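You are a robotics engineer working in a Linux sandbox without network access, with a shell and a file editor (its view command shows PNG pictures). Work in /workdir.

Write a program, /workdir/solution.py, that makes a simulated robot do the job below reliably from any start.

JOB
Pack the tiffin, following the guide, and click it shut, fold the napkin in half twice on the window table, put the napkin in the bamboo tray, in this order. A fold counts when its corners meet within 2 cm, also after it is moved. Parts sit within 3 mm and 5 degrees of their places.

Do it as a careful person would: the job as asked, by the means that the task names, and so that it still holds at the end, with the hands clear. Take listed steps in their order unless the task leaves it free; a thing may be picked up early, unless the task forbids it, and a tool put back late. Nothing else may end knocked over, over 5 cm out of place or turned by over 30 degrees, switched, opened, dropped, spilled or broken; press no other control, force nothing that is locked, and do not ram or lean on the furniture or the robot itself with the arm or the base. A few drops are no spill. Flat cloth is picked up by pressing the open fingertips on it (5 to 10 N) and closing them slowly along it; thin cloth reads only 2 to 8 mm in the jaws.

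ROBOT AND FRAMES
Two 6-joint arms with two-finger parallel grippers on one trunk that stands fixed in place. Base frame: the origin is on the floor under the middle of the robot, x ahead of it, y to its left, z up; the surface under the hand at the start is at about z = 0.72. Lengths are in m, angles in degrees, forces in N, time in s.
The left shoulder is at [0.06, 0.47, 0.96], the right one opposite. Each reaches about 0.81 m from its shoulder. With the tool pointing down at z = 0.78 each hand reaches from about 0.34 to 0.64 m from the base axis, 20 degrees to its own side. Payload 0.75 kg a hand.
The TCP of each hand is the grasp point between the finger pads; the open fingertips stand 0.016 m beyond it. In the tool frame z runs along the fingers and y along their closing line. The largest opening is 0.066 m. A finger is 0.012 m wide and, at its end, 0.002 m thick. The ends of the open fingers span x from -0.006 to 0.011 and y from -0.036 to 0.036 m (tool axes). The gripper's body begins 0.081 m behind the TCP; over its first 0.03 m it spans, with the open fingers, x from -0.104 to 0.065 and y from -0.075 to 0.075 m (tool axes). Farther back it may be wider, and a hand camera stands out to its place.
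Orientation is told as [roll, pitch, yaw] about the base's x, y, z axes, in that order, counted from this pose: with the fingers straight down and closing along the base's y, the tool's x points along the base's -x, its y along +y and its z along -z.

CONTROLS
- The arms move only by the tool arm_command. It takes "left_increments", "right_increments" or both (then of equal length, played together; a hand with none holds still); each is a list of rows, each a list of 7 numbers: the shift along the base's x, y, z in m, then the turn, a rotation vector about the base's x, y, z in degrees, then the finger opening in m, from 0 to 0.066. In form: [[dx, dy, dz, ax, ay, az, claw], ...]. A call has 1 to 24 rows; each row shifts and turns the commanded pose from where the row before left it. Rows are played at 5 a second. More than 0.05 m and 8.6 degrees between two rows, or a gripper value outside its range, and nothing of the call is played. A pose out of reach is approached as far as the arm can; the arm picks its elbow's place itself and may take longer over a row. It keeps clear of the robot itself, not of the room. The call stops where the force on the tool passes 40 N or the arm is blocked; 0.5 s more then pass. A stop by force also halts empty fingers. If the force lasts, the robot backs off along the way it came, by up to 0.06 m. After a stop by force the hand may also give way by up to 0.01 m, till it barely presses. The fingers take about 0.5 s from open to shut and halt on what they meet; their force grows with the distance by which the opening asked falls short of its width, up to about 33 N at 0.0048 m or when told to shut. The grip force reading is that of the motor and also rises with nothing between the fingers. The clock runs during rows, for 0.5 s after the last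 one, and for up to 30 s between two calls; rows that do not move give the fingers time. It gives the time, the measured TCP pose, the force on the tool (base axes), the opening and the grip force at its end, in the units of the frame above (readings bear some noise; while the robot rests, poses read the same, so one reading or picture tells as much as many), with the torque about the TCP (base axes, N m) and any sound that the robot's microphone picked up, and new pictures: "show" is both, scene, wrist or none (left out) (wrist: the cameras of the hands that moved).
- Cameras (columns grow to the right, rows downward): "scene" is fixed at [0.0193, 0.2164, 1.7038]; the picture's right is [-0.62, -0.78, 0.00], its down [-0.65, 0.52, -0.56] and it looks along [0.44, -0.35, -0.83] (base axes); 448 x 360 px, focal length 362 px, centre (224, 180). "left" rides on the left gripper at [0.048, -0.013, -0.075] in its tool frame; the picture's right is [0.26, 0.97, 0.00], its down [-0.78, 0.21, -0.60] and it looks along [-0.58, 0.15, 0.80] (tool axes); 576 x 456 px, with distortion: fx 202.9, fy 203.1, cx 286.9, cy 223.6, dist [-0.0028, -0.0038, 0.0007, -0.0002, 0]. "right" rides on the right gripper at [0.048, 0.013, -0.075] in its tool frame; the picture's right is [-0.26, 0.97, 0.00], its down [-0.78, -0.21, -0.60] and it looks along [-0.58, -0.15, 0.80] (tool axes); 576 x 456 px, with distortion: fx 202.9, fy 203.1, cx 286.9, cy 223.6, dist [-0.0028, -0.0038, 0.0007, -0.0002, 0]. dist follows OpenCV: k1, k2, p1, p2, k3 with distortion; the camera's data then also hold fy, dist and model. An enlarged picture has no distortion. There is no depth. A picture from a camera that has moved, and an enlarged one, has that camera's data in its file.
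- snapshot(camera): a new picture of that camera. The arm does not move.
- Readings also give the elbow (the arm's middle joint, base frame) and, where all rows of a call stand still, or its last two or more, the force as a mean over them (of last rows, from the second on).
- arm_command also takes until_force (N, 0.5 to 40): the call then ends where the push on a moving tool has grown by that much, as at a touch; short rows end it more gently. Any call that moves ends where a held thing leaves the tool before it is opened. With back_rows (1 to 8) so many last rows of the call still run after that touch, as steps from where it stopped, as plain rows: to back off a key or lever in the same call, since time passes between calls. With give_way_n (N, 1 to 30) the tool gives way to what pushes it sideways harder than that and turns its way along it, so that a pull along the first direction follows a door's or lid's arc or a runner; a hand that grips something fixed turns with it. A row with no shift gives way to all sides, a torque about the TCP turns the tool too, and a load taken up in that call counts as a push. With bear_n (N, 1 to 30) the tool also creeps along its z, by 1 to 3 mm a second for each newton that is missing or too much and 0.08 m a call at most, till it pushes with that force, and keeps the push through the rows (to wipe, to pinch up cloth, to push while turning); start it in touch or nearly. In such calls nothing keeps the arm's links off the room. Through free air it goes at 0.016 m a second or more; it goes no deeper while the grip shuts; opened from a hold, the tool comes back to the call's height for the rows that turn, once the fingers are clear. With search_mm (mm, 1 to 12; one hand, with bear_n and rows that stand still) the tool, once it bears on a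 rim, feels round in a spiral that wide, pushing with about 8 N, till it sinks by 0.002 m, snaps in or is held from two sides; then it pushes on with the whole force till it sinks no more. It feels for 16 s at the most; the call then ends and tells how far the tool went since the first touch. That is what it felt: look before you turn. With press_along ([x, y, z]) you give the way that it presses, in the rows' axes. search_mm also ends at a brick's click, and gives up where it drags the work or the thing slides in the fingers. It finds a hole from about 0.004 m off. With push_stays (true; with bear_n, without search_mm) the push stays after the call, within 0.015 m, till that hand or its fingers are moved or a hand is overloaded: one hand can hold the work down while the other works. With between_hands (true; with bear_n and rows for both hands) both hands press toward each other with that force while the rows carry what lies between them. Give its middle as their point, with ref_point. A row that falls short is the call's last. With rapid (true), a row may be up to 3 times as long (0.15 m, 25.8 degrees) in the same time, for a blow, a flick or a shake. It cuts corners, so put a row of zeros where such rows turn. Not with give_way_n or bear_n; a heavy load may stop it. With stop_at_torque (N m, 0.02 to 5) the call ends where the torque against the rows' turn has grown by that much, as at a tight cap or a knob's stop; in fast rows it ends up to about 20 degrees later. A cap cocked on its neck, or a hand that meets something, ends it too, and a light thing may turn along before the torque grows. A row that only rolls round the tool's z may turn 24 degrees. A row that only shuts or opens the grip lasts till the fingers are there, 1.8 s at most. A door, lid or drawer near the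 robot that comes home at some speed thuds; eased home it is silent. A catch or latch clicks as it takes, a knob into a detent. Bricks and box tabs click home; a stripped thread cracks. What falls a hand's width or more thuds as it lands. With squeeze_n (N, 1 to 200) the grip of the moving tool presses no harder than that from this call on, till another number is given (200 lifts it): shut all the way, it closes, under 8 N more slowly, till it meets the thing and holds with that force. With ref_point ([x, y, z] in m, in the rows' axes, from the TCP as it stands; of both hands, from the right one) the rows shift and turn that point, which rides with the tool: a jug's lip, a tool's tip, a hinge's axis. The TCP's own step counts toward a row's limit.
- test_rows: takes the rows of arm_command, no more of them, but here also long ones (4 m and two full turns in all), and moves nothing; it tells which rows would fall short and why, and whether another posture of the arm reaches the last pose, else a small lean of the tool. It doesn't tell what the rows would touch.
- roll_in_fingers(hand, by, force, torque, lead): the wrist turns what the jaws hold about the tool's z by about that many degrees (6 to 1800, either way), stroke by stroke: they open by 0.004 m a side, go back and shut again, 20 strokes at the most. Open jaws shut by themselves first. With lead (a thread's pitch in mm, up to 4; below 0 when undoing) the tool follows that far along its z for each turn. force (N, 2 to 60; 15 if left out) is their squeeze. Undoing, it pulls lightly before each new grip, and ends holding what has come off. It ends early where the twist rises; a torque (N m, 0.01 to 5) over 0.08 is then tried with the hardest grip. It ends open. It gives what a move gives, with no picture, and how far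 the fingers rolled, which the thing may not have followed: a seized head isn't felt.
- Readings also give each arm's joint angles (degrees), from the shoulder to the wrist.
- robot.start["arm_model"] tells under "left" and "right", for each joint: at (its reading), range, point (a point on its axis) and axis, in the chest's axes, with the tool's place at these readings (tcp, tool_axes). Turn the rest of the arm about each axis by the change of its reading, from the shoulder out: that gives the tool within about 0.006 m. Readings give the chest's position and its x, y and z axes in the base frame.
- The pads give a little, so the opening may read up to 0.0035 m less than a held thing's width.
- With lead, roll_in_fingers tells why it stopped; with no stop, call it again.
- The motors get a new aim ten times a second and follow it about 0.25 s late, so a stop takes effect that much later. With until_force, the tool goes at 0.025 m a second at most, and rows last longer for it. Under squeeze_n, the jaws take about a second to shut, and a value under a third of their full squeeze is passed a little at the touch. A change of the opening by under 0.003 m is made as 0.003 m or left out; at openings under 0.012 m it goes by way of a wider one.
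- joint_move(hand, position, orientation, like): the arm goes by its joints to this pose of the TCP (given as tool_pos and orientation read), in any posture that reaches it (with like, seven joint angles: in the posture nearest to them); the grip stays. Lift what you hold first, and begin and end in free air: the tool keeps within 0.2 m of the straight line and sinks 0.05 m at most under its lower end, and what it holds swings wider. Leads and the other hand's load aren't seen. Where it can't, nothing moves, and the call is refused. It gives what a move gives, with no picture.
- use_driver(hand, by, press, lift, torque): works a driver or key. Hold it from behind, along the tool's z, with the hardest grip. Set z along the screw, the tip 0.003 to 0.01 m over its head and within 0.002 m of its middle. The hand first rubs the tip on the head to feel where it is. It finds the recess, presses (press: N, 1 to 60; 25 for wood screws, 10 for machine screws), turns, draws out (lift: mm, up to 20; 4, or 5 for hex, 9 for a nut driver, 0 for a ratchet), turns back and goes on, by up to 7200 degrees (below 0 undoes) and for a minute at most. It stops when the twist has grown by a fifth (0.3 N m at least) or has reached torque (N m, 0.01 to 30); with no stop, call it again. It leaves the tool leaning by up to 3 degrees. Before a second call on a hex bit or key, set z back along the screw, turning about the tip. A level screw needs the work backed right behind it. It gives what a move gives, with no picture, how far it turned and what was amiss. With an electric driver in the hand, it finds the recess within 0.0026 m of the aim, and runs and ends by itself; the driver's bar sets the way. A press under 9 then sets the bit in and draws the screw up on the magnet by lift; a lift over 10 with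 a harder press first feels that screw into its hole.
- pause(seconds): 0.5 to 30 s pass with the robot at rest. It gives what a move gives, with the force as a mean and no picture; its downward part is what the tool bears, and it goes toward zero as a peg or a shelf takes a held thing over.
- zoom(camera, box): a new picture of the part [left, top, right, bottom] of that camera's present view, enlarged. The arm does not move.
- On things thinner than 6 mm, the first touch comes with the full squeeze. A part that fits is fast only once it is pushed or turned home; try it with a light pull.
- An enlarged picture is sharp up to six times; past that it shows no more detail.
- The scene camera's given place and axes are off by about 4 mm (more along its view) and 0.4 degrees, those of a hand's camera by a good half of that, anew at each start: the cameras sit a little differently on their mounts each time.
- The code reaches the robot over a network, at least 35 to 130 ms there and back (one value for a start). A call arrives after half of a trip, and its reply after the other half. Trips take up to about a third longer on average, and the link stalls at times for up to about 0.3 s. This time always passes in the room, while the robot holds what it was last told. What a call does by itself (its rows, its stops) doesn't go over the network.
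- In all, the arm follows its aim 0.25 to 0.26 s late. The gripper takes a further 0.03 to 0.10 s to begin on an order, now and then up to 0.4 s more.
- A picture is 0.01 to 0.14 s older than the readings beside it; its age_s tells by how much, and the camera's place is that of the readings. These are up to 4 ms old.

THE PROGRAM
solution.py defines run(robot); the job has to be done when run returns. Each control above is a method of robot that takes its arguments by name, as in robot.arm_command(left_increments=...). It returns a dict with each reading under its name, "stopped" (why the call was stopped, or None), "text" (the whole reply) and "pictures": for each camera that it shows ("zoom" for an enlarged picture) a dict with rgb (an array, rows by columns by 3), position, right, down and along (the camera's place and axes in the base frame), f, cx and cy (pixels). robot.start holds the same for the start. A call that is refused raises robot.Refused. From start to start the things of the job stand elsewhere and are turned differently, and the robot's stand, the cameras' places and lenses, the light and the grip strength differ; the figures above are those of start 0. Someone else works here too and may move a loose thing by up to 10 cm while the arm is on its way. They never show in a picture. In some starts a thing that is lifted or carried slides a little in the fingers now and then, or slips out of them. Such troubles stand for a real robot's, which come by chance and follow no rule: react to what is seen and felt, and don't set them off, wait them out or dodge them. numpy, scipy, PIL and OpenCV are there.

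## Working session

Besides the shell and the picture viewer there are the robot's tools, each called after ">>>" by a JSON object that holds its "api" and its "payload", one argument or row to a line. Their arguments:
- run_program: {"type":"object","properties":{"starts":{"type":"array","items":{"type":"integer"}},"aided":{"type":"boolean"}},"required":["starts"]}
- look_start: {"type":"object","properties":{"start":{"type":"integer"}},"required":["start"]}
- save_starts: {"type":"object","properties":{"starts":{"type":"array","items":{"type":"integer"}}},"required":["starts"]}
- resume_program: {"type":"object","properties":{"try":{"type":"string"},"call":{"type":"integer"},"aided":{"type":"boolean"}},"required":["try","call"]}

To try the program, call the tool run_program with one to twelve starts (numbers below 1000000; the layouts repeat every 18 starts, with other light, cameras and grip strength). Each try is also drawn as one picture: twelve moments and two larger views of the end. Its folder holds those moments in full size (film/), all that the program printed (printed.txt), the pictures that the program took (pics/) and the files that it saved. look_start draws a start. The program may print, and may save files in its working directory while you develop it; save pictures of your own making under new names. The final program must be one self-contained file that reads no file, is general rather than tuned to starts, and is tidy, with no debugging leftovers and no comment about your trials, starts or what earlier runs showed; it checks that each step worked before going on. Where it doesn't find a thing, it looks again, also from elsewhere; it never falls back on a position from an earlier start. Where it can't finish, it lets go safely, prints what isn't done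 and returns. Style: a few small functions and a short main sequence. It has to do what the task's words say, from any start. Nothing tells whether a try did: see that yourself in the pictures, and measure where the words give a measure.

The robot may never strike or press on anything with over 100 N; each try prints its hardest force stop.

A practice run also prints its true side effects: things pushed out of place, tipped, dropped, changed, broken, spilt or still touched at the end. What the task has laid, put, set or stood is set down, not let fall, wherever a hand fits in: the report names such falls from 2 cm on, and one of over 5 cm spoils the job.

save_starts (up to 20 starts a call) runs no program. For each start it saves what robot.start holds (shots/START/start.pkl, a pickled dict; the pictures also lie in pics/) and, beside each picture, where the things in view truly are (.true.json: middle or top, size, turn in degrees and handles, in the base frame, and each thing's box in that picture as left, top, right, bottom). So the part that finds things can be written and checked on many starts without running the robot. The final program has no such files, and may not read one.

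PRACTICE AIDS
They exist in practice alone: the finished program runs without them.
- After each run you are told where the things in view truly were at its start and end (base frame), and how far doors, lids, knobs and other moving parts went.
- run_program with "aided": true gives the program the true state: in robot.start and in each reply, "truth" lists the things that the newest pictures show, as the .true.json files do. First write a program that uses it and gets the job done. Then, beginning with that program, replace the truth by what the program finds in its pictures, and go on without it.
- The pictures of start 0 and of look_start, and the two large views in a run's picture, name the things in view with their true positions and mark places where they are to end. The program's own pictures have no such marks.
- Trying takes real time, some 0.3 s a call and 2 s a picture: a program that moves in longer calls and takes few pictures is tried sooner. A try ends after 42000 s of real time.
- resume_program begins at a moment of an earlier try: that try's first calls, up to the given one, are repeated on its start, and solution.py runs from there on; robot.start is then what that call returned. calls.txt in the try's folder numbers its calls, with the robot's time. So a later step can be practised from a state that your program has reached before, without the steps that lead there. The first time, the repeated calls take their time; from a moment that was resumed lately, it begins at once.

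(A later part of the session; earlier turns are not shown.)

```bash
cd /workdir && for s in 5 18 11; do cat runs/121_start$s/printed.txt | cut -c1-600; python3 cm.py 121_start$s | tail -3; done; cat vc.py
```

```text
near 0.220 box [377,102] [258,256] -7 l-1r+1 w 2.2 2.6 <l-0,35> <r-1,35> hang [-3,-6] 
  F1 [[0,-3],[-2,3]]
box [417,12] [131,259] -159 table 300 1.0 15 slid [-6,3] [[0,-3],[-3,3]] face 1.9 [[-1,-4],[-1,3]] back -60 [[-3,-3],[1,3]] end 6   !! t=245.0 ['right hand out of reach, approached as far as the arm can: row 1 (row 1: joint 2 at its end (1 is at the shoul']
MISHAP the napkin's edge is not in the fingers
TROUBLE stop
121_start5 4r 6r 8r 10r 13r 15r 18r 20r 24l 26l 28l 30l 32l 36l 38l 42l 43r 53l 54r 56lpinched 57rpinched 63l 68l 74l 76l 78l 80l 101l 110lface 140r 162rraised
near 0.212 box [424,64] [256,258] -19 l-0r+1 w 3.3 3.0 <l+0,33> <r-0,33> hang [-2,-13] 
  F1 [[0,-3],[1,3]]
box [418,9] [132,270] -160 table 298 0.0 14 slid [-8,3] [[1,-3],[1,3]] face 2.0 [[2,-2],[0,3]] back -60 [[1,-3],[2,3]] end 8 MISHAP the napkin's edge is not in the fingers
TROUBLE stop
121_start18 4r 6r 8r 10r 13r 15r 18r 20r 24l 26l 28l 30l 32l 36l 38l 44l 45r 55l 56r 58lpinched 59rpinched 65l 72l 78l 80l 82l 84l 103l 114lface 145r 164rraised
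near 0.212 box [440,128] [260,260] -5 l-3r-2 l+3 l+4 l+4 w 1.9 2.1 <l+0,32> <r-1,32> hang [-1,-11] 
  F1 [[-1,-5],[-3,3]]
box [417,10] [132,261] -160 table 295 0.0 19 slid [-5,7] [[-1,-4],[-4,3]] slid [-5,7] [[0,-4],[-3,3]] slid [-3,8] [[0,-5],[-4,3]] MISHAP the napkin does not slide to the table's edge
TROUBLE stop
121_start11 4r 6r 8r 10r 13r 15r 18r 20r 24l 26l 28l 30l 32l 36l 38l 42l 43r 58l 59r 73l 89l 105l 107lpinched 108rpinched 113l 119l 125l 127l 129l 131l 151l 165l 179l
"""vc.py RUN:call,call ... -> v/a.png (by call number)"""
import pickle,cv2,numpy as np,sys,os
ims=[]; W=int(os.environ.get('W',460))
def bycall(r):
    calls=[l.split() for l in open(f'runs/{r}/calls.txt') if l[0].isdigit()]; log=pickle.load(open(f'runs/{r}/state.pkl','rb'))['log']
    snaps=[int(c[0]) for c in calls if c[-1]=='snapshot']; z=[int(c[0]) for c in calls if c[-1]=='zoom']
    if len(snaps)>len(log) and z and z[0]-1 in snaps: snaps.remove(z[0]-1)
    return dict(zip(snaps[-len(log):],log))
if __name__=='__main__':
  for a in sys.argv[1:]:
    run,idx=a.split(':'); L=bycall(run)
    for i in idx.split(','):
        e=L[int(i)]; im=cv2.resize(np.ascontiguousarray(e['pic']['rgb'][...,::-1]),(W,W*456//576),interpolation=cv2.INTER_AREA); cv2.putText(im,f"{run[-7:]} {i}{e['side'][0]} {e['tag']}",(3,14),0,.5,(255,0,0),2); ims.append(im)
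  n=1400//W; cv2.imwrite('v/a.png',np.vstack([np.hstack((ims+[ims[0]*0]*n)[n*i:n*i+n]) for i in range((len(ims)+n-1)//n)]))
```

```bash
cd /workdir && cat > t57.py <<'EOF'
def run(robot):
    d=resumed(robot,'121'); L,R=d.L,d.R; m=lambda v:str((np.array(v)*1e3).round().astype(int).tolist()).replace(' ','')
    def four(tag,pic=False):
        v=d.look(R,tag); c=corners(d); B=np.array([heading(-np.pi/2),heading(0),UP])
        if not hasattr(d,'k'): d.k=c[:,2].argsort()
        print(tag,m((c[d.k[1:]]-c[d.k[0]])@B.T),'M%d'%round(1e3*max(np.linalg.norm(u-q) for u in c for q in c)),end=' ')
        if pic: add(v.rgb[20:360,75:500],tag)
    def add(im,tag):
        im=cv2.resize(im[...,::-1].clip(0,255).astype(np.uint8),(340,272)); cv2.putText(im,tag,(3,14),0,.5,(255,0,0),2); d.ims.append(im); n=(len(d.ims)+3)//4
        cv2.imwrite('m.png',np.vstack([np.hstack((d.ims+[d.ims[0]*0]*4)[4*i:4*i+4]) for i in range(n)]))
    globals()['DEBUG']=lambda *a:None
    try:
        tray=d.thing(d.true('bamboo tray')[0]); arm=R; R.opening=OPEN
        box,_=survey(R,START_OF_WAY,np.pi); four('start'); print(d.k)
        ahead=box.angle+np.pi/2; inw=-box.axes[1]
        pose=hover({arm:tip_pose(box.middle+box.sides[1]/2*box.axes[1]+SIDE*box.axes[0],hand_pose(ahead+np.pi/2))},box)[arm]
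        edge=pose[0]+pose[1]@TIP; rot=pose[1]
        arm.opening=PIN+.009
        press_on({arm:tip_pose(edge+(PIN-.009)/2*inw,rot)}); four('on',1)
        widths=[*np.arange(arm.opening-.004,0.0105,-0.004),0,0]
        play({arm:[[*0.002*inw,0,0,0,w] for w in widths]+[[0]*7]*2},**PRESS); arm.opening=0.0
        lift_off([arm],0.01); four('raised',1); print('w %.1f'%(R.width*1e3))
        inward=wrap(tray.yaw,np.pi/2)-np.pi/2; side=-SIDE*heading(inward+np.pi/2)
        way=[(at(arm.tip+0.01*heading(ahead),TABLE_Z+0.02),0,0.2)]
        way+=[(at(tray.pos+side+along*heading(inward),z),wrap(inward-ahead),0.2) for along,z in ((-0.115,0.765),(-0.075,0.767),(0.015,0.758),(0.04,0.742))]
        holds={arm:(np.zeros(3),leaning(0.15,0)@rot)}
        carry(holds,ahead,way[:2],0.01); four('rim',1)
        settle(carry(holds,ahead,way[2:],0.01),0.003); four('down',1); print('w %.1f'%(R.width*1e3))
        slip_out([arm],inward); arm.move(arm.pos+0.1*UP); four('end',1); add(d.scene(at(tray.pos,.74),.12)['pictures']['zoom']['rgb'],'end')
    except Trouble as e: print('TROUBLE',e)
EOF
echo "[dict(SIDE=0,PIN=.025),dict(SIDE=.04,PIN=.04)]" > var.txt; echo 0 > k.txt; cat t_common.py t_h.py t57.py > t.py; ./build.sh t.py; sed -n 224,232p runs/121_start28/calls.txt
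```

```text
224 343.4 s arm_command
225 344.4 s arm_command
226 344.6 s snapshot
227 347.9 s arm_command
228 348.1 s snapshot
229 351.5 s arm_command
230 351.6 s snapshot
231 355.4 s arm_command
232 357.1 s arm_command
```

>>> {"api": "resume_program", "payload": {
  "try": "121_start28",
  "call": 226,
  "aided": true
}}

```text
start 28: the program ran to its end; ended at 392 s after 40 calls; force stops 0; side effects: none; picture: runs/122_start28/film.png
truly, at the start (base frame, m): yellow rice tin middle [0.535, -0.452, 0.752], turned -88.0 degrees; roti roll middle [0.299, -0.459, 0.739], turned 2.0 degrees; roti roll middle [0.359, -0.457, 0.739], turned 2.0 degrees; roti roll middle [0.406, -0.439, 0.739], turned 9.0 degrees; laddoo sweet middle [0.5, -0.243, 0.747], turned -88.0 degrees; laddoo sweet middle [0.512, -0.302, 0.747], turned 120.0 degrees; laddoo sweet middle [0.584, -0.214, 0.747], turned -130.0 degrees; laddoo sweet middle [0.574, -0.297, 0.747], turned 79.0 degrees; red tiffin tin middle [0.343, -0.595, 0.752], turned -88.0 degrees; green tiffin tin middle [0.432, -0.718, 0.755], turned -88.0 degrees; tiffin lid middle [0.529, -0.603, 0.744], turned -88.0 degrees; napkin middle [0.437, 0.136, 0.72], its own corners [[0.295, 0.264, 0.721], [0.307, 0.004, 0.721], [0.57, 0.013, 0.721], [0.558, 0.272, 0.722]], 100% lying open; tray top [0.367, -0.284, 0.733], turned -88.0 degrees; blue board middle [0.44, -0.48, 0.724], turned -88.0 degrees; bamboo tray middle [0.367, -0.284, 0.739], turned -88.0 degrees
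truly, at the end (base frame, m): yellow rice tin middle [0.535, -0.452, 0.752], turned -88.0 degrees; roti roll middle [0.299, -0.459, 0.739], turned 2.0 degrees; roti roll middle [0.359, -0.457, 0.739], turned 2.0 degrees; roti roll middle [0.406, -0.439, 0.739], turned 9.0 degrees; laddoo sweet middle [0.5, -0.243, 0.747], turned -88.0 degrees; laddoo sweet middle [0.512, -0.302, 0.747], turned 120.0 degrees; laddoo sweet middle [0.584, -0.214, 0.747], turned -130.0 degrees; laddoo sweet middle [0.574, -0.297, 0.747], turned 79.0 degrees; red tiffin tin middle [0.343, -0.595, 0.752], turned -88.0 degrees; green tiffin tin middle [0.432, -0.718, 0.755], turned -88.0 degrees; tiffin lid middle [0.529, -0.603, 0.744], turned -88.0 degrees; napkin middle [0.372, -0.286, 0.736], its own corners [[0.307, -0.235, 0.738], [0.318, -0.215, 0.734], [0.316, -0.215, 0.735], [0.316, -0.227, 0.736]], 27% lying open; tray top [0.367, -0.284, 0.733], turned -88.0 degrees; bamboo tray middle [0.367, -0.284, 0.739], turned -88.0 degrees; blue board middle [0.44, -0.48, 0.724], turned -88.0 degrees; tiffin guide middle [0.759, -0.54, 0.853], turned -86.0 degrees
{'SIDE': 0, 'PIN': 0.025} start [[-3,-2,1],[-1,2,2],[5,-4,3]] M9 [1 2 3 0]
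on [[-2,-2,1],[-1,2,2],[6,-4,3]] M9 raised [[-3,-2,1],[4,0,2],[13,-8,3]] M17 w 4.8
rim [[-3,-3,1],[4,0,2],[12,-7,3]] M16 down [[0,-2,1],[12,-2,2],[20,-11,4]] M23 w 4.7
end [[0,-2,1],[12,-2,2],[20,-11,4]] M23
```

View /workdir/runs/122_start28/m.png

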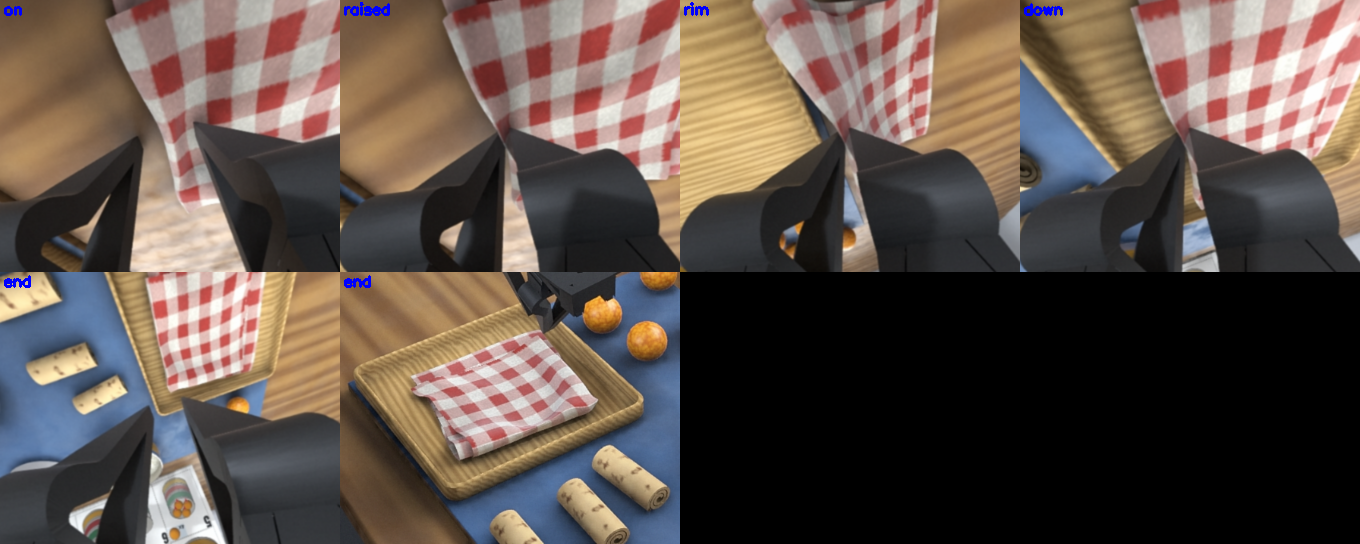

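>>> {"api": "resume_program", "payload": {
  "try": "121_start28",
  "call": 226,
  "aided": true
}}

```text
start 28: the program ran to its end; ended at 394 s after 37 calls; force stops 0; side effects: none; picture: runs/123_start28/film.png
truly, at the start (base frame, m): yellow rice tin middle [0.535, -0.452, 0.752], turned -88.0 degrees; roti roll middle [0.299, -0.459, 0.739], turned 2.0 degrees; roti roll middle [0.359, -0.457, 0.739], turned 2.0 degrees; roti roll middle [0.406, -0.439, 0.739], turned 9.0 degrees; laddoo sweet middle [0.5, -0.243, 0.747], turned -88.0 degrees; laddoo sweet middle [0.512, -0.302, 0.747], turned 120.0 degrees; laddoo sweet middle [0.584, -0.214, 0.747], turned -130.0 degrees; laddoo sweet middle [0.574, -0.297, 0.747], turned 79.0 degrees; red tiffin tin middle [0.343, -0.595, 0.752], turned -88.0 degrees; green tiffin tin middle [0.432, -0.718, 0.755], turned -88.0 degrees; tiffin lid middle [0.529, -0.603, 0.744], turned -88.0 degrees; napkin middle [0.437, 0.136, 0.72], its own corners [[0.295, 0.264, 0.721], [0.307, 0.004, 0.721], [0.57, 0.013, 0.721], [0.558, 0.272, 0.722]], 100% lying open; tray top [0.367, -0.284, 0.733], turned -88.0 degrees; blue board middle [0.44, -0.48, 0.724], turned -88.0 degrees; bamboo tray middle [0.367, -0.284, 0.739], turned -88.0 degrees
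truly, at the end (base frame, m): yellow rice tin middle [0.535, -0.452, 0.752], turned -88.0 degrees; roti roll middle [0.299, -0.459, 0.739], turned 2.0 degrees; roti roll middle [0.359, -0.457, 0.739], turned 2.0 degrees; roti roll middle [0.406, -0.439, 0.739], turned 9.0 degrees; laddoo sweet middle [0.5, -0.243, 0.747], turned -88.0 degrees; laddoo sweet middle [0.512, -0.302, 0.747], turned 120.0 degrees; laddoo sweet middle [0.584, -0.214, 0.747], turned -130.0 degrees; laddoo sweet middle [0.574, -0.297, 0.747], turned 79.0 degrees; red tiffin tin middle [0.343, -0.595, 0.752], turned -88.0 degrees; green tiffin tin middle [0.432, -0.718, 0.755], turned -88.0 degrees; tiffin lid middle [0.529, -0.603, 0.744], turned -88.0 degrees; napkin middle [0.364, -0.296, 0.737], its own corners [[0.293, -0.258, 0.737], [0.305, -0.229, 0.734], [0.303, -0.229, 0.735], [0.302, -0.24, 0.736]], 28% lying open; tray top [0.367, -0.284, 0.733], turned -88.0 degrees; bamboo tray middle [0.367, -0.284, 0.739], turned -88.0 degrees; blue board middle [0.44, -0.48, 0.724], turned -88.0 degrees
{'SIDE': 0.04, 'PIN': 0.04} start [[-3,-2,1],[-1,2,2],[5,-4,3]] M9 [1 2 3 0]
on [[-3,-3,1],[-1,2,2],[5,-5,3]] M9 raised [[-2,-2,1],[3,-1,2],[19,-15,2]] M25 w 2.4
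rim [[-2,-3,1],[4,-2,2],[21,-13,1]] M25 down [[0,-2,1],[9,-2,2],[27,-12,3]] M30 w 2.5
end [[0,-2,1],[11,-3,2],[29,-12,3]] M32
```

```bash
cd /workdir && python3 - <<'EOF'
s=open('t57.py').read()
s=s.replace("play({arm:[[*0.002*inw,0,0,0,w] for w in widths]+[[0]*7]*2},**PRESS); arm.opening=0.0",
"t0=arm.tip; play({arm:[[*LEAD*inw,0,0,0,w] for w in widths]+[[0]*7]*2},**PRESS); arm.opening=0.0; print('went',m((arm.tip-t0)@inw),end=' ')")
s=s.replace("((-0.115,0.765),(-0.075,0.767),(0.015,0.758),(0.04,0.742))","PATH")
open('t57.py','w').write(s)
EOF
echo "[dict(SIDE=0,PIN=.025,LEAD=.003,PATH=((-0.115,0.785),(-0.075,0.80),(0.0,0.80),(0.02,0.775),(0.045,0.742))),dict(SIDE=0,PIN=.025,LEAD=.0037,PATH=((-0.115,0.80),(-0.075,0.825),(-0.025,0.825),(0.015,0.785),(0.045,0.742)))]" > var.txt; echo 0 > k.txt; cat t_common.py t_h.py t57.py > t.py; ./build.sh t.py
```

```text
(no output)
```

>>> {"api": "resume_program", "payload": {
  "try": "121_start28",
  "call": 226,
  "aided": true
}}

```text
start 28: the program ran to its end; ended at 394 s after 40 calls; force stops 0; side effects: none; picture: runs/124_start28/film.png
truly, at the start (base frame, m): yellow rice tin middle [0.535, -0.452, 0.752], turned -88.0 degrees; roti roll middle [0.299, -0.459, 0.739], turned 2.0 degrees; roti roll middle [0.359, -0.457, 0.739], turned 2.0 degrees; roti roll middle [0.406, -0.439, 0.739], turned 9.0 degrees; laddoo sweet middle [0.5, -0.243, 0.747], turned -88.0 degrees; laddoo sweet middle [0.512, -0.302, 0.747], turned 120.0 degrees; laddoo sweet middle [0.584, -0.214, 0.747], turned -130.0 degrees; laddoo sweet middle [0.574, -0.297, 0.747], turned 79.0 degrees; red tiffin tin middle [0.343, -0.595, 0.752], turned -88.0 degrees; green tiffin tin middle [0.432, -0.718, 0.755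], turned -88.0 degrees; tiffin lid middle [0.529, -0.603, 0.744], turned -88.0 degrees; napkin middle [0.437, 0.136, 0.72], its own corners [[0.295, 0.264, 0.721], [0.307, 0.004, 0.721], [0.57, 0.013, 0.721], [0.558, 0.272, 0.722]], 100% lying open; tray top [0.367, -0.284, 0.733], turned -88.0 degrees; blue board middle [0.44, -0.48, 0.724], turned -88.0 degrees; bamboo tray middle [0.367, -0.284, 0.739], turned -88.0 degrees
truly, at the end (base frame, m): yellow rice tin middle [0.535, -0.452, 0.752], turned -88.0 degrees; roti roll middle [0.299, -0.459, 0.739], turned 2.0 degrees; roti roll middle [0.359, -0.457, 0.739], turned 2.0 degrees; roti roll middle [0.406, -0.439, 0.739], turned 9.0 degrees; laddoo sweet middle [0.5, -0.243, 0.747], turned -88.0 degrees; laddoo sweet middle [0.512, -0.302, 0.747], turned 120.0 degrees; laddoo sweet middle [0.584, -0.214, 0.747], turned -130.0 degrees; laddoo sweet middle [0.574, -0.297, 0.747], turned 79.0 degrees; red tiffin tin middle [0.343, -0.595, 0.752], turned -88.0 degrees; green tiffin tin middle [0.432, -0.718, 0.755], turned -88.0 degrees; tiffin lid middle [0.529, -0.603, 0.744], turned -88.0 degrees; napkin middle [0.375, -0.291, 0.736], its own corners [[0.309, -0.241, 0.737], [0.321, -0.22, 0.734], [0.32, -0.219, 0.735], [0.317, -0.233, 0.736]], 28% lying open; tray top [0.367, -0.284, 0.733], turned -88.0 degrees; bamboo tray middle [0.367, -0.284, 0.739], turned -88.0 degrees; blue board middle [0.44, -0.48, 0.724], turned -88.0 degrees; tiffin guide middle [0.759, -0.54, 0.853], turned -86.0 degrees
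{'SIDE': 0, 'PIN': 0.025, 'LEAD': 0.003, 'PATH': ((-0.115, 0.785), (-0.075, 0.8), (0.0, 0.8), (0.02, 0.775), (0.045, 0.742))} start [[-3,-2,1],[-1,2,2],[5,-4,3]] M9 [1 2 3 0]
on [[-2,-3,1],[-1,2,2],[6,-5,3]] M10 went 13 raised [[-3,-3,1],[5,-2,2],[14,-11,3]] M19 w 2.5
rim [[-2,-3,1],[6,-2,2],[15,-10,1]] M18 down [[-1,-2,1],[12,-4,2],[21,-13,4]] M25 w 2.4
end [[-1,-1,1],[13,-4,2],[21,-12,3]] M25
```

>>> {"api": "resume_program", "payload": {
  "try": "121_start28",
  "call": 226,
  "aided": true
}}

```text
start 28: the program ran to its end; ended at 395 s after 41 calls; force stops 0; side effects: none; picture: runs/125_start28/film.png
truly, at the start (base frame, m): yellow rice tin middle [0.535, -0.452, 0.752], turned -88.0 degrees; roti roll middle [0.299, -0.459, 0.739], turned 2.0 degrees; roti roll middle [0.359, -0.457, 0.739], turned 2.0 degrees; roti roll middle [0.406, -0.439, 0.739], turned 9.0 degrees; laddoo sweet middle [0.5, -0.243, 0.747], turned -88.0 degrees; laddoo sweet middle [0.512, -0.302, 0.747], turned 120.0 degrees; laddoo sweet middle [0.584, -0.214, 0.747], turned -130.0 degrees; laddoo sweet middle [0.574, -0.297, 0.747], turned 79.0 degrees; red tiffin tin middle [0.343, -0.595, 0.752], turned -88.0 degrees; green tiffin tin middle [0.432, -0.718, 0.755], turned -88.0 degrees; tiffin lid middle [0.529, -0.603, 0.744], turned -88.0 degrees; napkin middle [0.437, 0.136, 0.72], its own corners [[0.295, 0.264, 0.721], [0.307, 0.004, 0.721], [0.57, 0.013, 0.721], [0.558, 0.272, 0.722]], 100% lying open; tray top [0.367, -0.284, 0.733], turned -88.0 degrees; blue board middle [0.44, -0.48, 0.724], turned -88.0 degrees; bamboo tray middle [0.367, -0.284, 0.739], turned -88.0 degrees
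truly, at the end (base frame, m): yellow rice tin middle [0.535, -0.452, 0.752], turned -88.0 degrees; roti roll middle [0.299, -0.459, 0.739], turned 2.0 degrees; roti roll middle [0.359, -0.457, 0.739], turned 2.0 degrees; roti roll middle [0.406, -0.439, 0.739], turned 9.0 degrees; laddoo sweet middle [0.5, -0.243, 0.747], turned -88.0 degrees; laddoo sweet middle [0.512, -0.302, 0.747], turned 120.0 degrees; laddoo sweet middle [0.584, -0.214, 0.747], turned -130.0 degrees; laddoo sweet middle [0.574, -0.297, 0.747], turned 79.0 degrees; red tiffin tin middle [0.343, -0.595, 0.752], turned -88.0 degrees; green tiffin tin middle [0.432, -0.718, 0.755], turned -88.0 degrees; tiffin lid middle [0.529, -0.603, 0.744], turned -88.0 degrees; napkin middle [0.376, -0.291, 0.737], its own corners [[0.312, -0.239, 0.737], [0.324, -0.22, 0.734], [0.322, -0.219, 0.735], [0.322, -0.232, 0.736]], 28% lying open; tray top [0.367, -0.284, 0.733], turned -88.0 degrees; bamboo tray middle [0.367, -0.284, 0.739], turned -88.0 degrees; blue board middle [0.44, -0.48, 0.724], turned -88.0 degrees; tiffin guide middle [0.759, -0.54, 0.853], turned -86.0 degrees
{'SIDE': 0, 'PIN': 0.025, 'LEAD': 0.0037, 'PATH': ((-0.115, 0.8), (-0.075, 0.825), (-0.025, 0.825), (0.015, 0.785), (0.045, 0.742))} start [[-3,-2,1],[-1,2,2],[5,-4,3]] M9 [1 2 3 0]
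on [[-2,-2,1],[-1,2,2],[6,-4,3]] M9 went 19 raised [[-2,-2,1],[4,0,2],[13,-10,3]] M17 w 4.6
rim [[-2,-3,0],[4,-1,2],[13,-10,2]] M17 down [[-1,-3,1],[11,-3,2],[18,-13,3]] M22 w 4.6
end [[-1,-2,1],[12,-2,2],[19,-12,3]] M23
```

```bash
cd /workdir && python3 - <<'EOF'
s=open('t57.py').read()
a=s.index("        arm.opening=PIN+.009"); b=s.index("        lift_off([arm],0.01)")
s=s[:a]+"""        arm.opening=O; rot=leaning(LEAN,ahead+np.pi)@rot; c,sn=np.cos(LEAN),np.sin(LEAN)
        press_on({arm:tip_pose(edge+(PIN-O/2*c)*inw+O/2*sn*UP,rot)},level=LEAN==0); four('on',1)
        widths=[*np.arange(arm.opening-.004,0.0105,-0.004),0,0]
        t0=arm.tip; play({arm:[[*LEAD*c*inw,0,0,0,w] for w in widths]+[[0]*7]*2},**PRESS); arm.opening=0.0; print('went',m((arm.tip-t0)@inw),end=' ')
"""+s[b:]
s=s.replace("way=[(at(arm.tip+0.01*heading(ahead),TABLE_Z+0.02),0,0.2)]","way=[(at(arm.tip+0.01*heading(ahead),TABLE_Z+0.02),0,BK)]").replace("wrap(inward-ahead),0.2)","wrap(inward-ahead),BK)")
s=s.replace("slip_out([arm],inward)","[(setattr(arm,'opening',o),sweep({arm:[(arm.pos+a*heading(inward)+r*UP,arm.rot)]},.005)) for o,a,r in((.008,.004,.006),(.014,.012,.014),(.014,.01,.015))]")
s=s.replace("end=' ')\n        if pic","'@',m(c[d.k[0],:2]),end=' ')\n        if pic")
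s=s.replace("def run(robot):","PATH=((-0.115,0.765),(-0.075,0.767),(0.015,0.758),(0.045,0.742))\ndef run(robot):")
open('t57.py','w').write(s)
EOF
echo "[dict(SIDE=0,PIN=.014,O=.026,LEAD=.003,LEAN=0,BK=.2),dict(SIDE=0,PIN=.02,O=.034,LEAD=.003,LEAN=.6,BK=0)]" > var.txt; echo 0 > k.txt; cat t_common.py t_h.py t57.py > t.py; ./build.sh t.py
```

```text
(no output)
```

>>> {"api": "resume_program", "payload": {
  "try": "121_start28",
  "call": 226,
  "aided": true
}}

```text
start 28: the program ran to its end; ended at 389 s after 36 calls; force stops 0; side effects: none; picture: runs/126_start28/film.png
truly, at the start (base frame, m): yellow rice tin middle [0.535, -0.452, 0.752], turned -88.0 degrees; roti roll middle [0.299, -0.459, 0.739], turned 2.0 degrees; roti roll middle [0.359, -0.457, 0.739], turned 2.0 degrees; roti roll middle [0.406, -0.439, 0.739], turned 9.0 degrees; laddoo sweet middle [0.5, -0.243, 0.747], turned -88.0 degrees; laddoo sweet middle [0.512, -0.302, 0.747], turned 120.0 degrees; laddoo sweet middle [0.584, -0.214, 0.747], turned -130.0 degrees; laddoo sweet middle [0.574, -0.297, 0.747], turned 79.0 degrees; red tiffin tin middle [0.343, -0.595, 0.752], turned -88.0 degrees; green tiffin tin middle [0.432, -0.718, 0.755], turned -88.0 degrees; tiffin lid middle [0.529, -0.603, 0.744], turned -88.0 degrees; napkin middle [0.437, 0.136, 0.72], its own corners [[0.295, 0.264, 0.721], [0.307, 0.004, 0.721], [0.57, 0.013, 0.721], [0.558, 0.272, 0.722]], 100% lying open; tray top [0.367, -0.284, 0.733], turned -88.0 degrees; blue board middle [0.44, -0.48, 0.724], turned -88.0 degrees; bamboo tray middle [0.367, -0.284, 0.739], turned -88.0 degrees
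truly, at the end (base frame, m): yellow rice tin middle [0.535, -0.452, 0.752], turned -88.0 degrees; roti roll middle [0.299, -0.459, 0.739], turned 2.0 degrees; roti roll middle [0.359, -0.457, 0.739], turned 2.0 degrees; roti roll middle [0.406, -0.439, 0.739], turned 9.0 degrees; laddoo sweet middle [0.5, -0.243, 0.747], turned -88.0 degrees; laddoo sweet middle [0.512, -0.302, 0.747], turned 120.0 degrees; laddoo sweet middle [0.584, -0.214, 0.747], turned -130.0 degrees; laddoo sweet middle [0.574, -0.297, 0.747], turned 79.0 degrees; red tiffin tin middle [0.343, -0.595, 0.752], turned -88.0 degrees; green tiffin tin middle [0.432, -0.718, 0.755], turned -88.0 degrees; tiffin lid middle [0.529, -0.603, 0.744], turned -88.0 degrees; napkin middle [0.362, 0.004, 0.723], its own corners [[0.304, 0.067, 0.724], [0.309, 0.07, 0.721], [0.307, 0.072, 0.722], [0.312, 0.074, 0.723]], 27% lying open; tray top [0.367, -0.284, 0.733], turned -88.0 degrees; bamboo tray middle [0.367, -0.284, 0.739], turned -88.0 degrees; blue board middle [0.44, -0.48, 0.724], turned -88.0 degrees; tiffin guide middle [0.759, -0.54, 0.853], turned -86.0 degrees
{'SIDE': 0, 'PIN': 0.014, 'O': 0.026, 'LEAD': 0.003, 'LEAN': 0, 'BK': 0.2} start [[-3,-2,1],[-1,2,2],[5,-4,3]] M9 @ [307,71] [1 2 3 0]
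on [[-2,-3,1],[-4,2,2],[3,-5,3]] M10 @ [307,72] went 10 raised [[-2,-2,1],[-4,3,2],[3,-5,3]] M11 @ [309,70] w 0.0
rim [[-2,-2,1],[-4,3,2],[3,-5,3]] M11 @ [309,70] down [[-2,-2,1],[-4,3,2],[3,-5,3]] M11 @ [309,70] w 0.0
end [[-2,-2,1],[-4,3,2],[3,-5,3]] M11 @ [309,70]
```

>>> {"api": "resume_program", "payload": {
  "try": "121_start28",
  "call": 226,
  "aided": true
}}

```text
start 28: the program ran to its end; ended at 389 s after 36 calls; force stops 0; side effects: none; picture: runs/127_start28/film.png
truly, at the start (base frame, m): yellow rice tin middle [0.535, -0.452, 0.752], turned -88.0 degrees; roti roll middle [0.299, -0.459, 0.739], turned 2.0 degrees; roti roll middle [0.359, -0.457, 0.739], turned 2.0 degrees; roti roll middle [0.406, -0.439, 0.739], turned 9.0 degrees; laddoo sweet middle [0.5, -0.243, 0.747], turned -88.0 degrees; laddoo sweet middle [0.512, -0.302, 0.747], turned 120.0 degrees; laddoo sweet middle [0.584, -0.214, 0.747], turned -130.0 degrees; laddoo sweet middle [0.574, -0.297, 0.747], turned 79.0 degrees; red tiffin tin middle [0.343, -0.595, 0.752], turned -88.0 degrees; green tiffin tin middle [0.432, -0.718, 0.755], turned -88.0 degrees; tiffin lid middle [0.529, -0.603, 0.744], turned -88.0 degrees; napkin middle [0.437, 0.136, 0.72], its own corners [[0.295, 0.264, 0.721], [0.307, 0.004, 0.721], [0.57, 0.013, 0.721], [0.558, 0.272, 0.722]], 100% lying open; tray top [0.367, -0.284, 0.733], turned -88.0 degrees; blue board middle [0.44, -0.48, 0.724], turned -88.0 degrees; bamboo tray middle [0.367, -0.284, 0.739], turned -88.0 degrees
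truly, at the end (base frame, m): yellow rice tin middle [0.535, -0.452, 0.752], turned -88.0 degrees; roti roll middle [0.299, -0.459, 0.739], turned 2.0 degrees; roti roll middle [0.359, -0.457, 0.739], turned 2.0 degrees; roti roll middle [0.406, -0.439, 0.739], turned 9.0 degrees; laddoo sweet middle [0.5, -0.243, 0.747], turned -88.0 degrees; laddoo sweet middle [0.512, -0.302, 0.747], turned 120.0 degrees; laddoo sweet middle [0.584, -0.214, 0.747], turned -130.0 degrees; laddoo sweet middle [0.574, -0.297, 0.747], turned 79.0 degrees; red tiffin tin middle [0.343, -0.595, 0.752], turned -88.0 degrees; green tiffin tin middle [0.432, -0.718, 0.755], turned -88.0 degrees; tiffin lid middle [0.529, -0.603, 0.744], turned -88.0 degrees; napkin middle [0.367, -0.277, 0.736], its own corners [[0.301, -0.228, 0.738], [0.31, -0.207, 0.734], [0.309, -0.207, 0.735], [0.309, -0.22, 0.736]], 28% lying open; tray top [0.367, -0.284, 0.733], turned -88.0 degrees; bamboo tray middle [0.367, -0.284, 0.739], turned -88.0 degrees; blue board middle [0.44, -0.48, 0.724], turned -88.0 degrees; tiffin guide middle [0.759, -0.54, 0.853], turned -86.0 degrees
{'SIDE': 0, 'PIN': 0.02, 'O': 0.034, 'LEAD': 0.003, 'LEAN': 0.6, 'BK': 0} start [[-3,-2,1],[-1,2,2],[5,-4,3]] M9 @ [307,71] [1 2 3 0]
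on [[-3,-2,1],[-1,2,2],[5,-4,3]] M9 @ [307,71] went 13 raised [[-2,-2,1],[8,-1,2],[15,-8,3]] M18 @ [309,80] w 2.2
rim [[-2,-3,1],[8,0,2],[15,-6,2]] M17 @ [304,-70] down [[0,-1,1],[13,-1,2],[21,-9,4]] M23 @ [310,-207] w 2.3
end [[0,-1,1],[13,-1,2],[21,-9,4]] M23 @ [310,-207]
```

```bash
cd /workdir && python3 - <<'EOF'
import pickle,numpy as np
for s in (19,23,28):
    st=pickle.load(open(f'runs/121_start{s}/state.pkl','rb'))
    B=np.array([[0,-1,0],[1,0,0],[0,0,1]]); k=None
    for l in st['log'][-8:]:
        o=[o for o in l['truth'] or [] if o['name']=='napkin']
        if o:
            c=np.array(o[0]['own_corners']); k=c[:,2].argsort() if k is None else k
            print(s,l['tag'],((c[k[1:]]-c[k[0]])@B.T*1e3).round().astype(int).tolist(),c[k[0]])
EOF
echo "[dict(SIDE=-.045,PIN=.025,O=.034,LEAD=.003,LEAN=0,BK=.2)]" > var.txt; echo 0 > k.txt
```

```text
19  [[-3, -3, 1], [-6, -2, 2], [-13, 10, 2]] [0.323 0.064 0.721]
19  [[-3, -3, 1], [-6, -2, 2], [-13, 10, 2]] [0.323 0.064 0.721]
19  [[-3, -3, 1], [-6, -2, 2], [-13, 10, 2]] [0.323 0.064 0.721]
19  [[-3, -3, 1], [-6, -2, 2], [-13, 10, 2]] [0.323 0.064 0.721]
19 raised [[-3, -2, 1], [-5, -3, 1], [-13, 11, 2]] [0.323 0.059 0.721]
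19 down [[-1, -3, 1], [-6, -4, 2], [-12, 10, 4]] [ 0.368 -0.163  0.733]
19  [[-1, -3, 0], [-6, -5, 1], [-12, 9, 3]] [ 0.366 -0.172  0.734]
19 tray [[-1, -3, 0], [-6, -5, 1], [-12, 9, 3]] [ 0.366 -0.172  0.734]
23  [[15, -5, 0], [-7, 2, 0], [12, -8, 1]] [0.309 0.067 0.721]
23  [[15, -5, 0], [-7, 2, 0], [12, -8, 1]] [0.309 0.067 0.721]
23  [[15, -5, 0], [-7, 2, 0], [12, -8, 1]] [0.309 0.067 0.721]
23  [[15, -5, 0], [-7, 2, 0], [12, -8, 1]] [0.309 0.067 0.721]
23 raised [[4, 2, -6], [-15, 7, -6], [2, -2, -5]] [0.301 0.053 0.727]
23 down [[-9, 10, -9], [-22, 16, -9], [-9, 8, -8]] [ 0.294 -0.233  0.743]
23  [[-7, 10, -7], [-22, 15, -7], [-8, 8, -6]] [ 0.292 -0.239  0.741]
23 tray [[-7, 10, -7], [-22, 15, -7], [-8, 8, -6]] [ 0.292 -0.239  0.741]
28  [[-3, -2, 1], [-1, 2, 2], [5, -4, 3]] [0.307 0.071 0.721]
28  [[-3, -2, 1], [-1, 2, 2], [5, -4, 3]] [0.307 0.071 0.721]
28  [[-3, -2, 1], [-1, 2, 2], [5, -4, 3]] [0.307 0.071 0.721]
28  [[-3, -2, 1], [-1, 2, 2], [5, -4, 3]] [0.307 0.071 0.721]
28 raised [[-2, -2, 1], [4, 0, 2], [13, -8, 3]] [0.311 0.074 0.721]
28 down [[-1, -2, 1], [11, -2, 2], [18, -10, 4]] [ 0.322 -0.2    0.734]
28  [[-1, -2, 1], [11, -2, 2], [20, -12, 3]] [ 0.321 -0.204  0.734]
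28 tray [[-1, -2, 1], [11, -2, 2], [20, -12, 3]] [ 0.321 -0.204  0.734]
```

>>> {"api": "resume_program", "payload": {
  "try": "121_start28",
  "call": 226,
  "aided": true
}}

```text
start 28: the program ran to its end; ended at 391 s after 37 calls; force stops 0; side effects: none; picture: runs/128_start28/film.png
truly, at the start (base frame, m): yellow rice tin middle [0.535, -0.452, 0.752], turned -88.0 degrees; roti roll middle [0.299, -0.459, 0.739], turned 2.0 degrees; roti roll middle [0.359, -0.457, 0.739], turned 2.0 degrees; roti roll middle [0.406, -0.439, 0.739], turned 9.0 degrees; laddoo sweet middle [0.5, -0.243, 0.747], turned -88.0 degrees; laddoo sweet middle [0.512, -0.302, 0.747], turned 120.0 degrees; laddoo sweet middle [0.584, -0.214, 0.747], turned -130.0 degrees; laddoo sweet middle [0.574, -0.297, 0.747], turned 79.0 degrees; red tiffin tin middle [0.343, -0.595, 0.752], turned -88.0 degrees; green tiffin tin middle [0.432, -0.718, 0.755], turned -88.0 degrees; tiffin lid middle [0.529, -0.603, 0.744], turned -88.0 degrees; napkin middle [0.437, 0.136, 0.72], its own corners [[0.295, 0.264, 0.721], [0.307, 0.004, 0.721], [0.57, 0.013, 0.721], [0.558, 0.272, 0.722]], 100% lying open; tray top [0.367, -0.284, 0.733], turned -88.0 degrees; blue board middle [0.44, -0.48, 0.724], turned -88.0 degrees; bamboo tray middle [0.367, -0.284, 0.739], turned -88.0 degrees
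truly, at the end (base frame, m): yellow rice tin middle [0.535, -0.452, 0.752], turned -88.0 degrees; roti roll middle [0.299, -0.459, 0.739], turned 2.0 degrees; roti roll middle [0.359, -0.457, 0.739], turned 2.0 degrees; roti roll middle [0.406, -0.439, 0.739], turned 9.0 degrees; laddoo sweet middle [0.5, -0.243, 0.747], turned -88.0 degrees; laddoo sweet middle [0.512, -0.302, 0.747], turned 120.0 degrees; laddoo sweet middle [0.584, -0.214, 0.747], turned -130.0 degrees; laddoo sweet middle [0.574, -0.297, 0.747], turned 79.0 degrees; red tiffin tin middle [0.343, -0.595, 0.752], turned -88.0 degrees; green tiffin tin middle [0.432, -0.718, 0.755], turned -88.0 degrees; tiffin lid middle [0.529, -0.603, 0.744], turned -88.0 degrees; napkin middle [0.386, -0.28, 0.737], its own corners [[0.326, -0.221, 0.737], [0.338, -0.203, 0.734], [0.337, -0.206, 0.734], [0.341, -0.212, 0.736]], 27% lying open; tray top [0.367, -0.284, 0.733], turned -88.0 degrees; bamboo tray middle [0.367, -0.284, 0.739], turned -88.0 degrees; blue board middle [0.44, -0.48, 0.724], turned -88.0 degrees; tiffin guide middle [0.759, -0.54, 0.853], turned -86.0 degrees
{'SIDE': -0.045, 'PIN': 0.025, 'O': 0.034, 'LEAD': 0.003, 'LEAN': 0, 'BK': 0.2} start [[-3,-2,1],[-1,2,2],[5,-4,3]] M9 @ [307,71] [1 2 3 0]
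on [[-3,-2,1],[-1,3,2],[5,-5,3]] M10 @ [307,71] went 14 raised [[-2,-3,1],[-1,2,2],[6,-6,3]] M11 @ [308,70] w 2.5
rim [[-2,-2,1],[-1,4,2],[5,-4,2]] M10 @ [326,-76] down [[3,-2,0],[8,3,2],[17,-12,3]] M21 @ [338,-201] w 2.5
end [[3,-1,0],[9,3,2],[18,-12,3]] M22 @ [338,-203]
```

```bash
cd /workdir && python3 vc.py 121_start5:140,162 121_start18:145,164 121_start28:145,166
```

```text
(no output)
```

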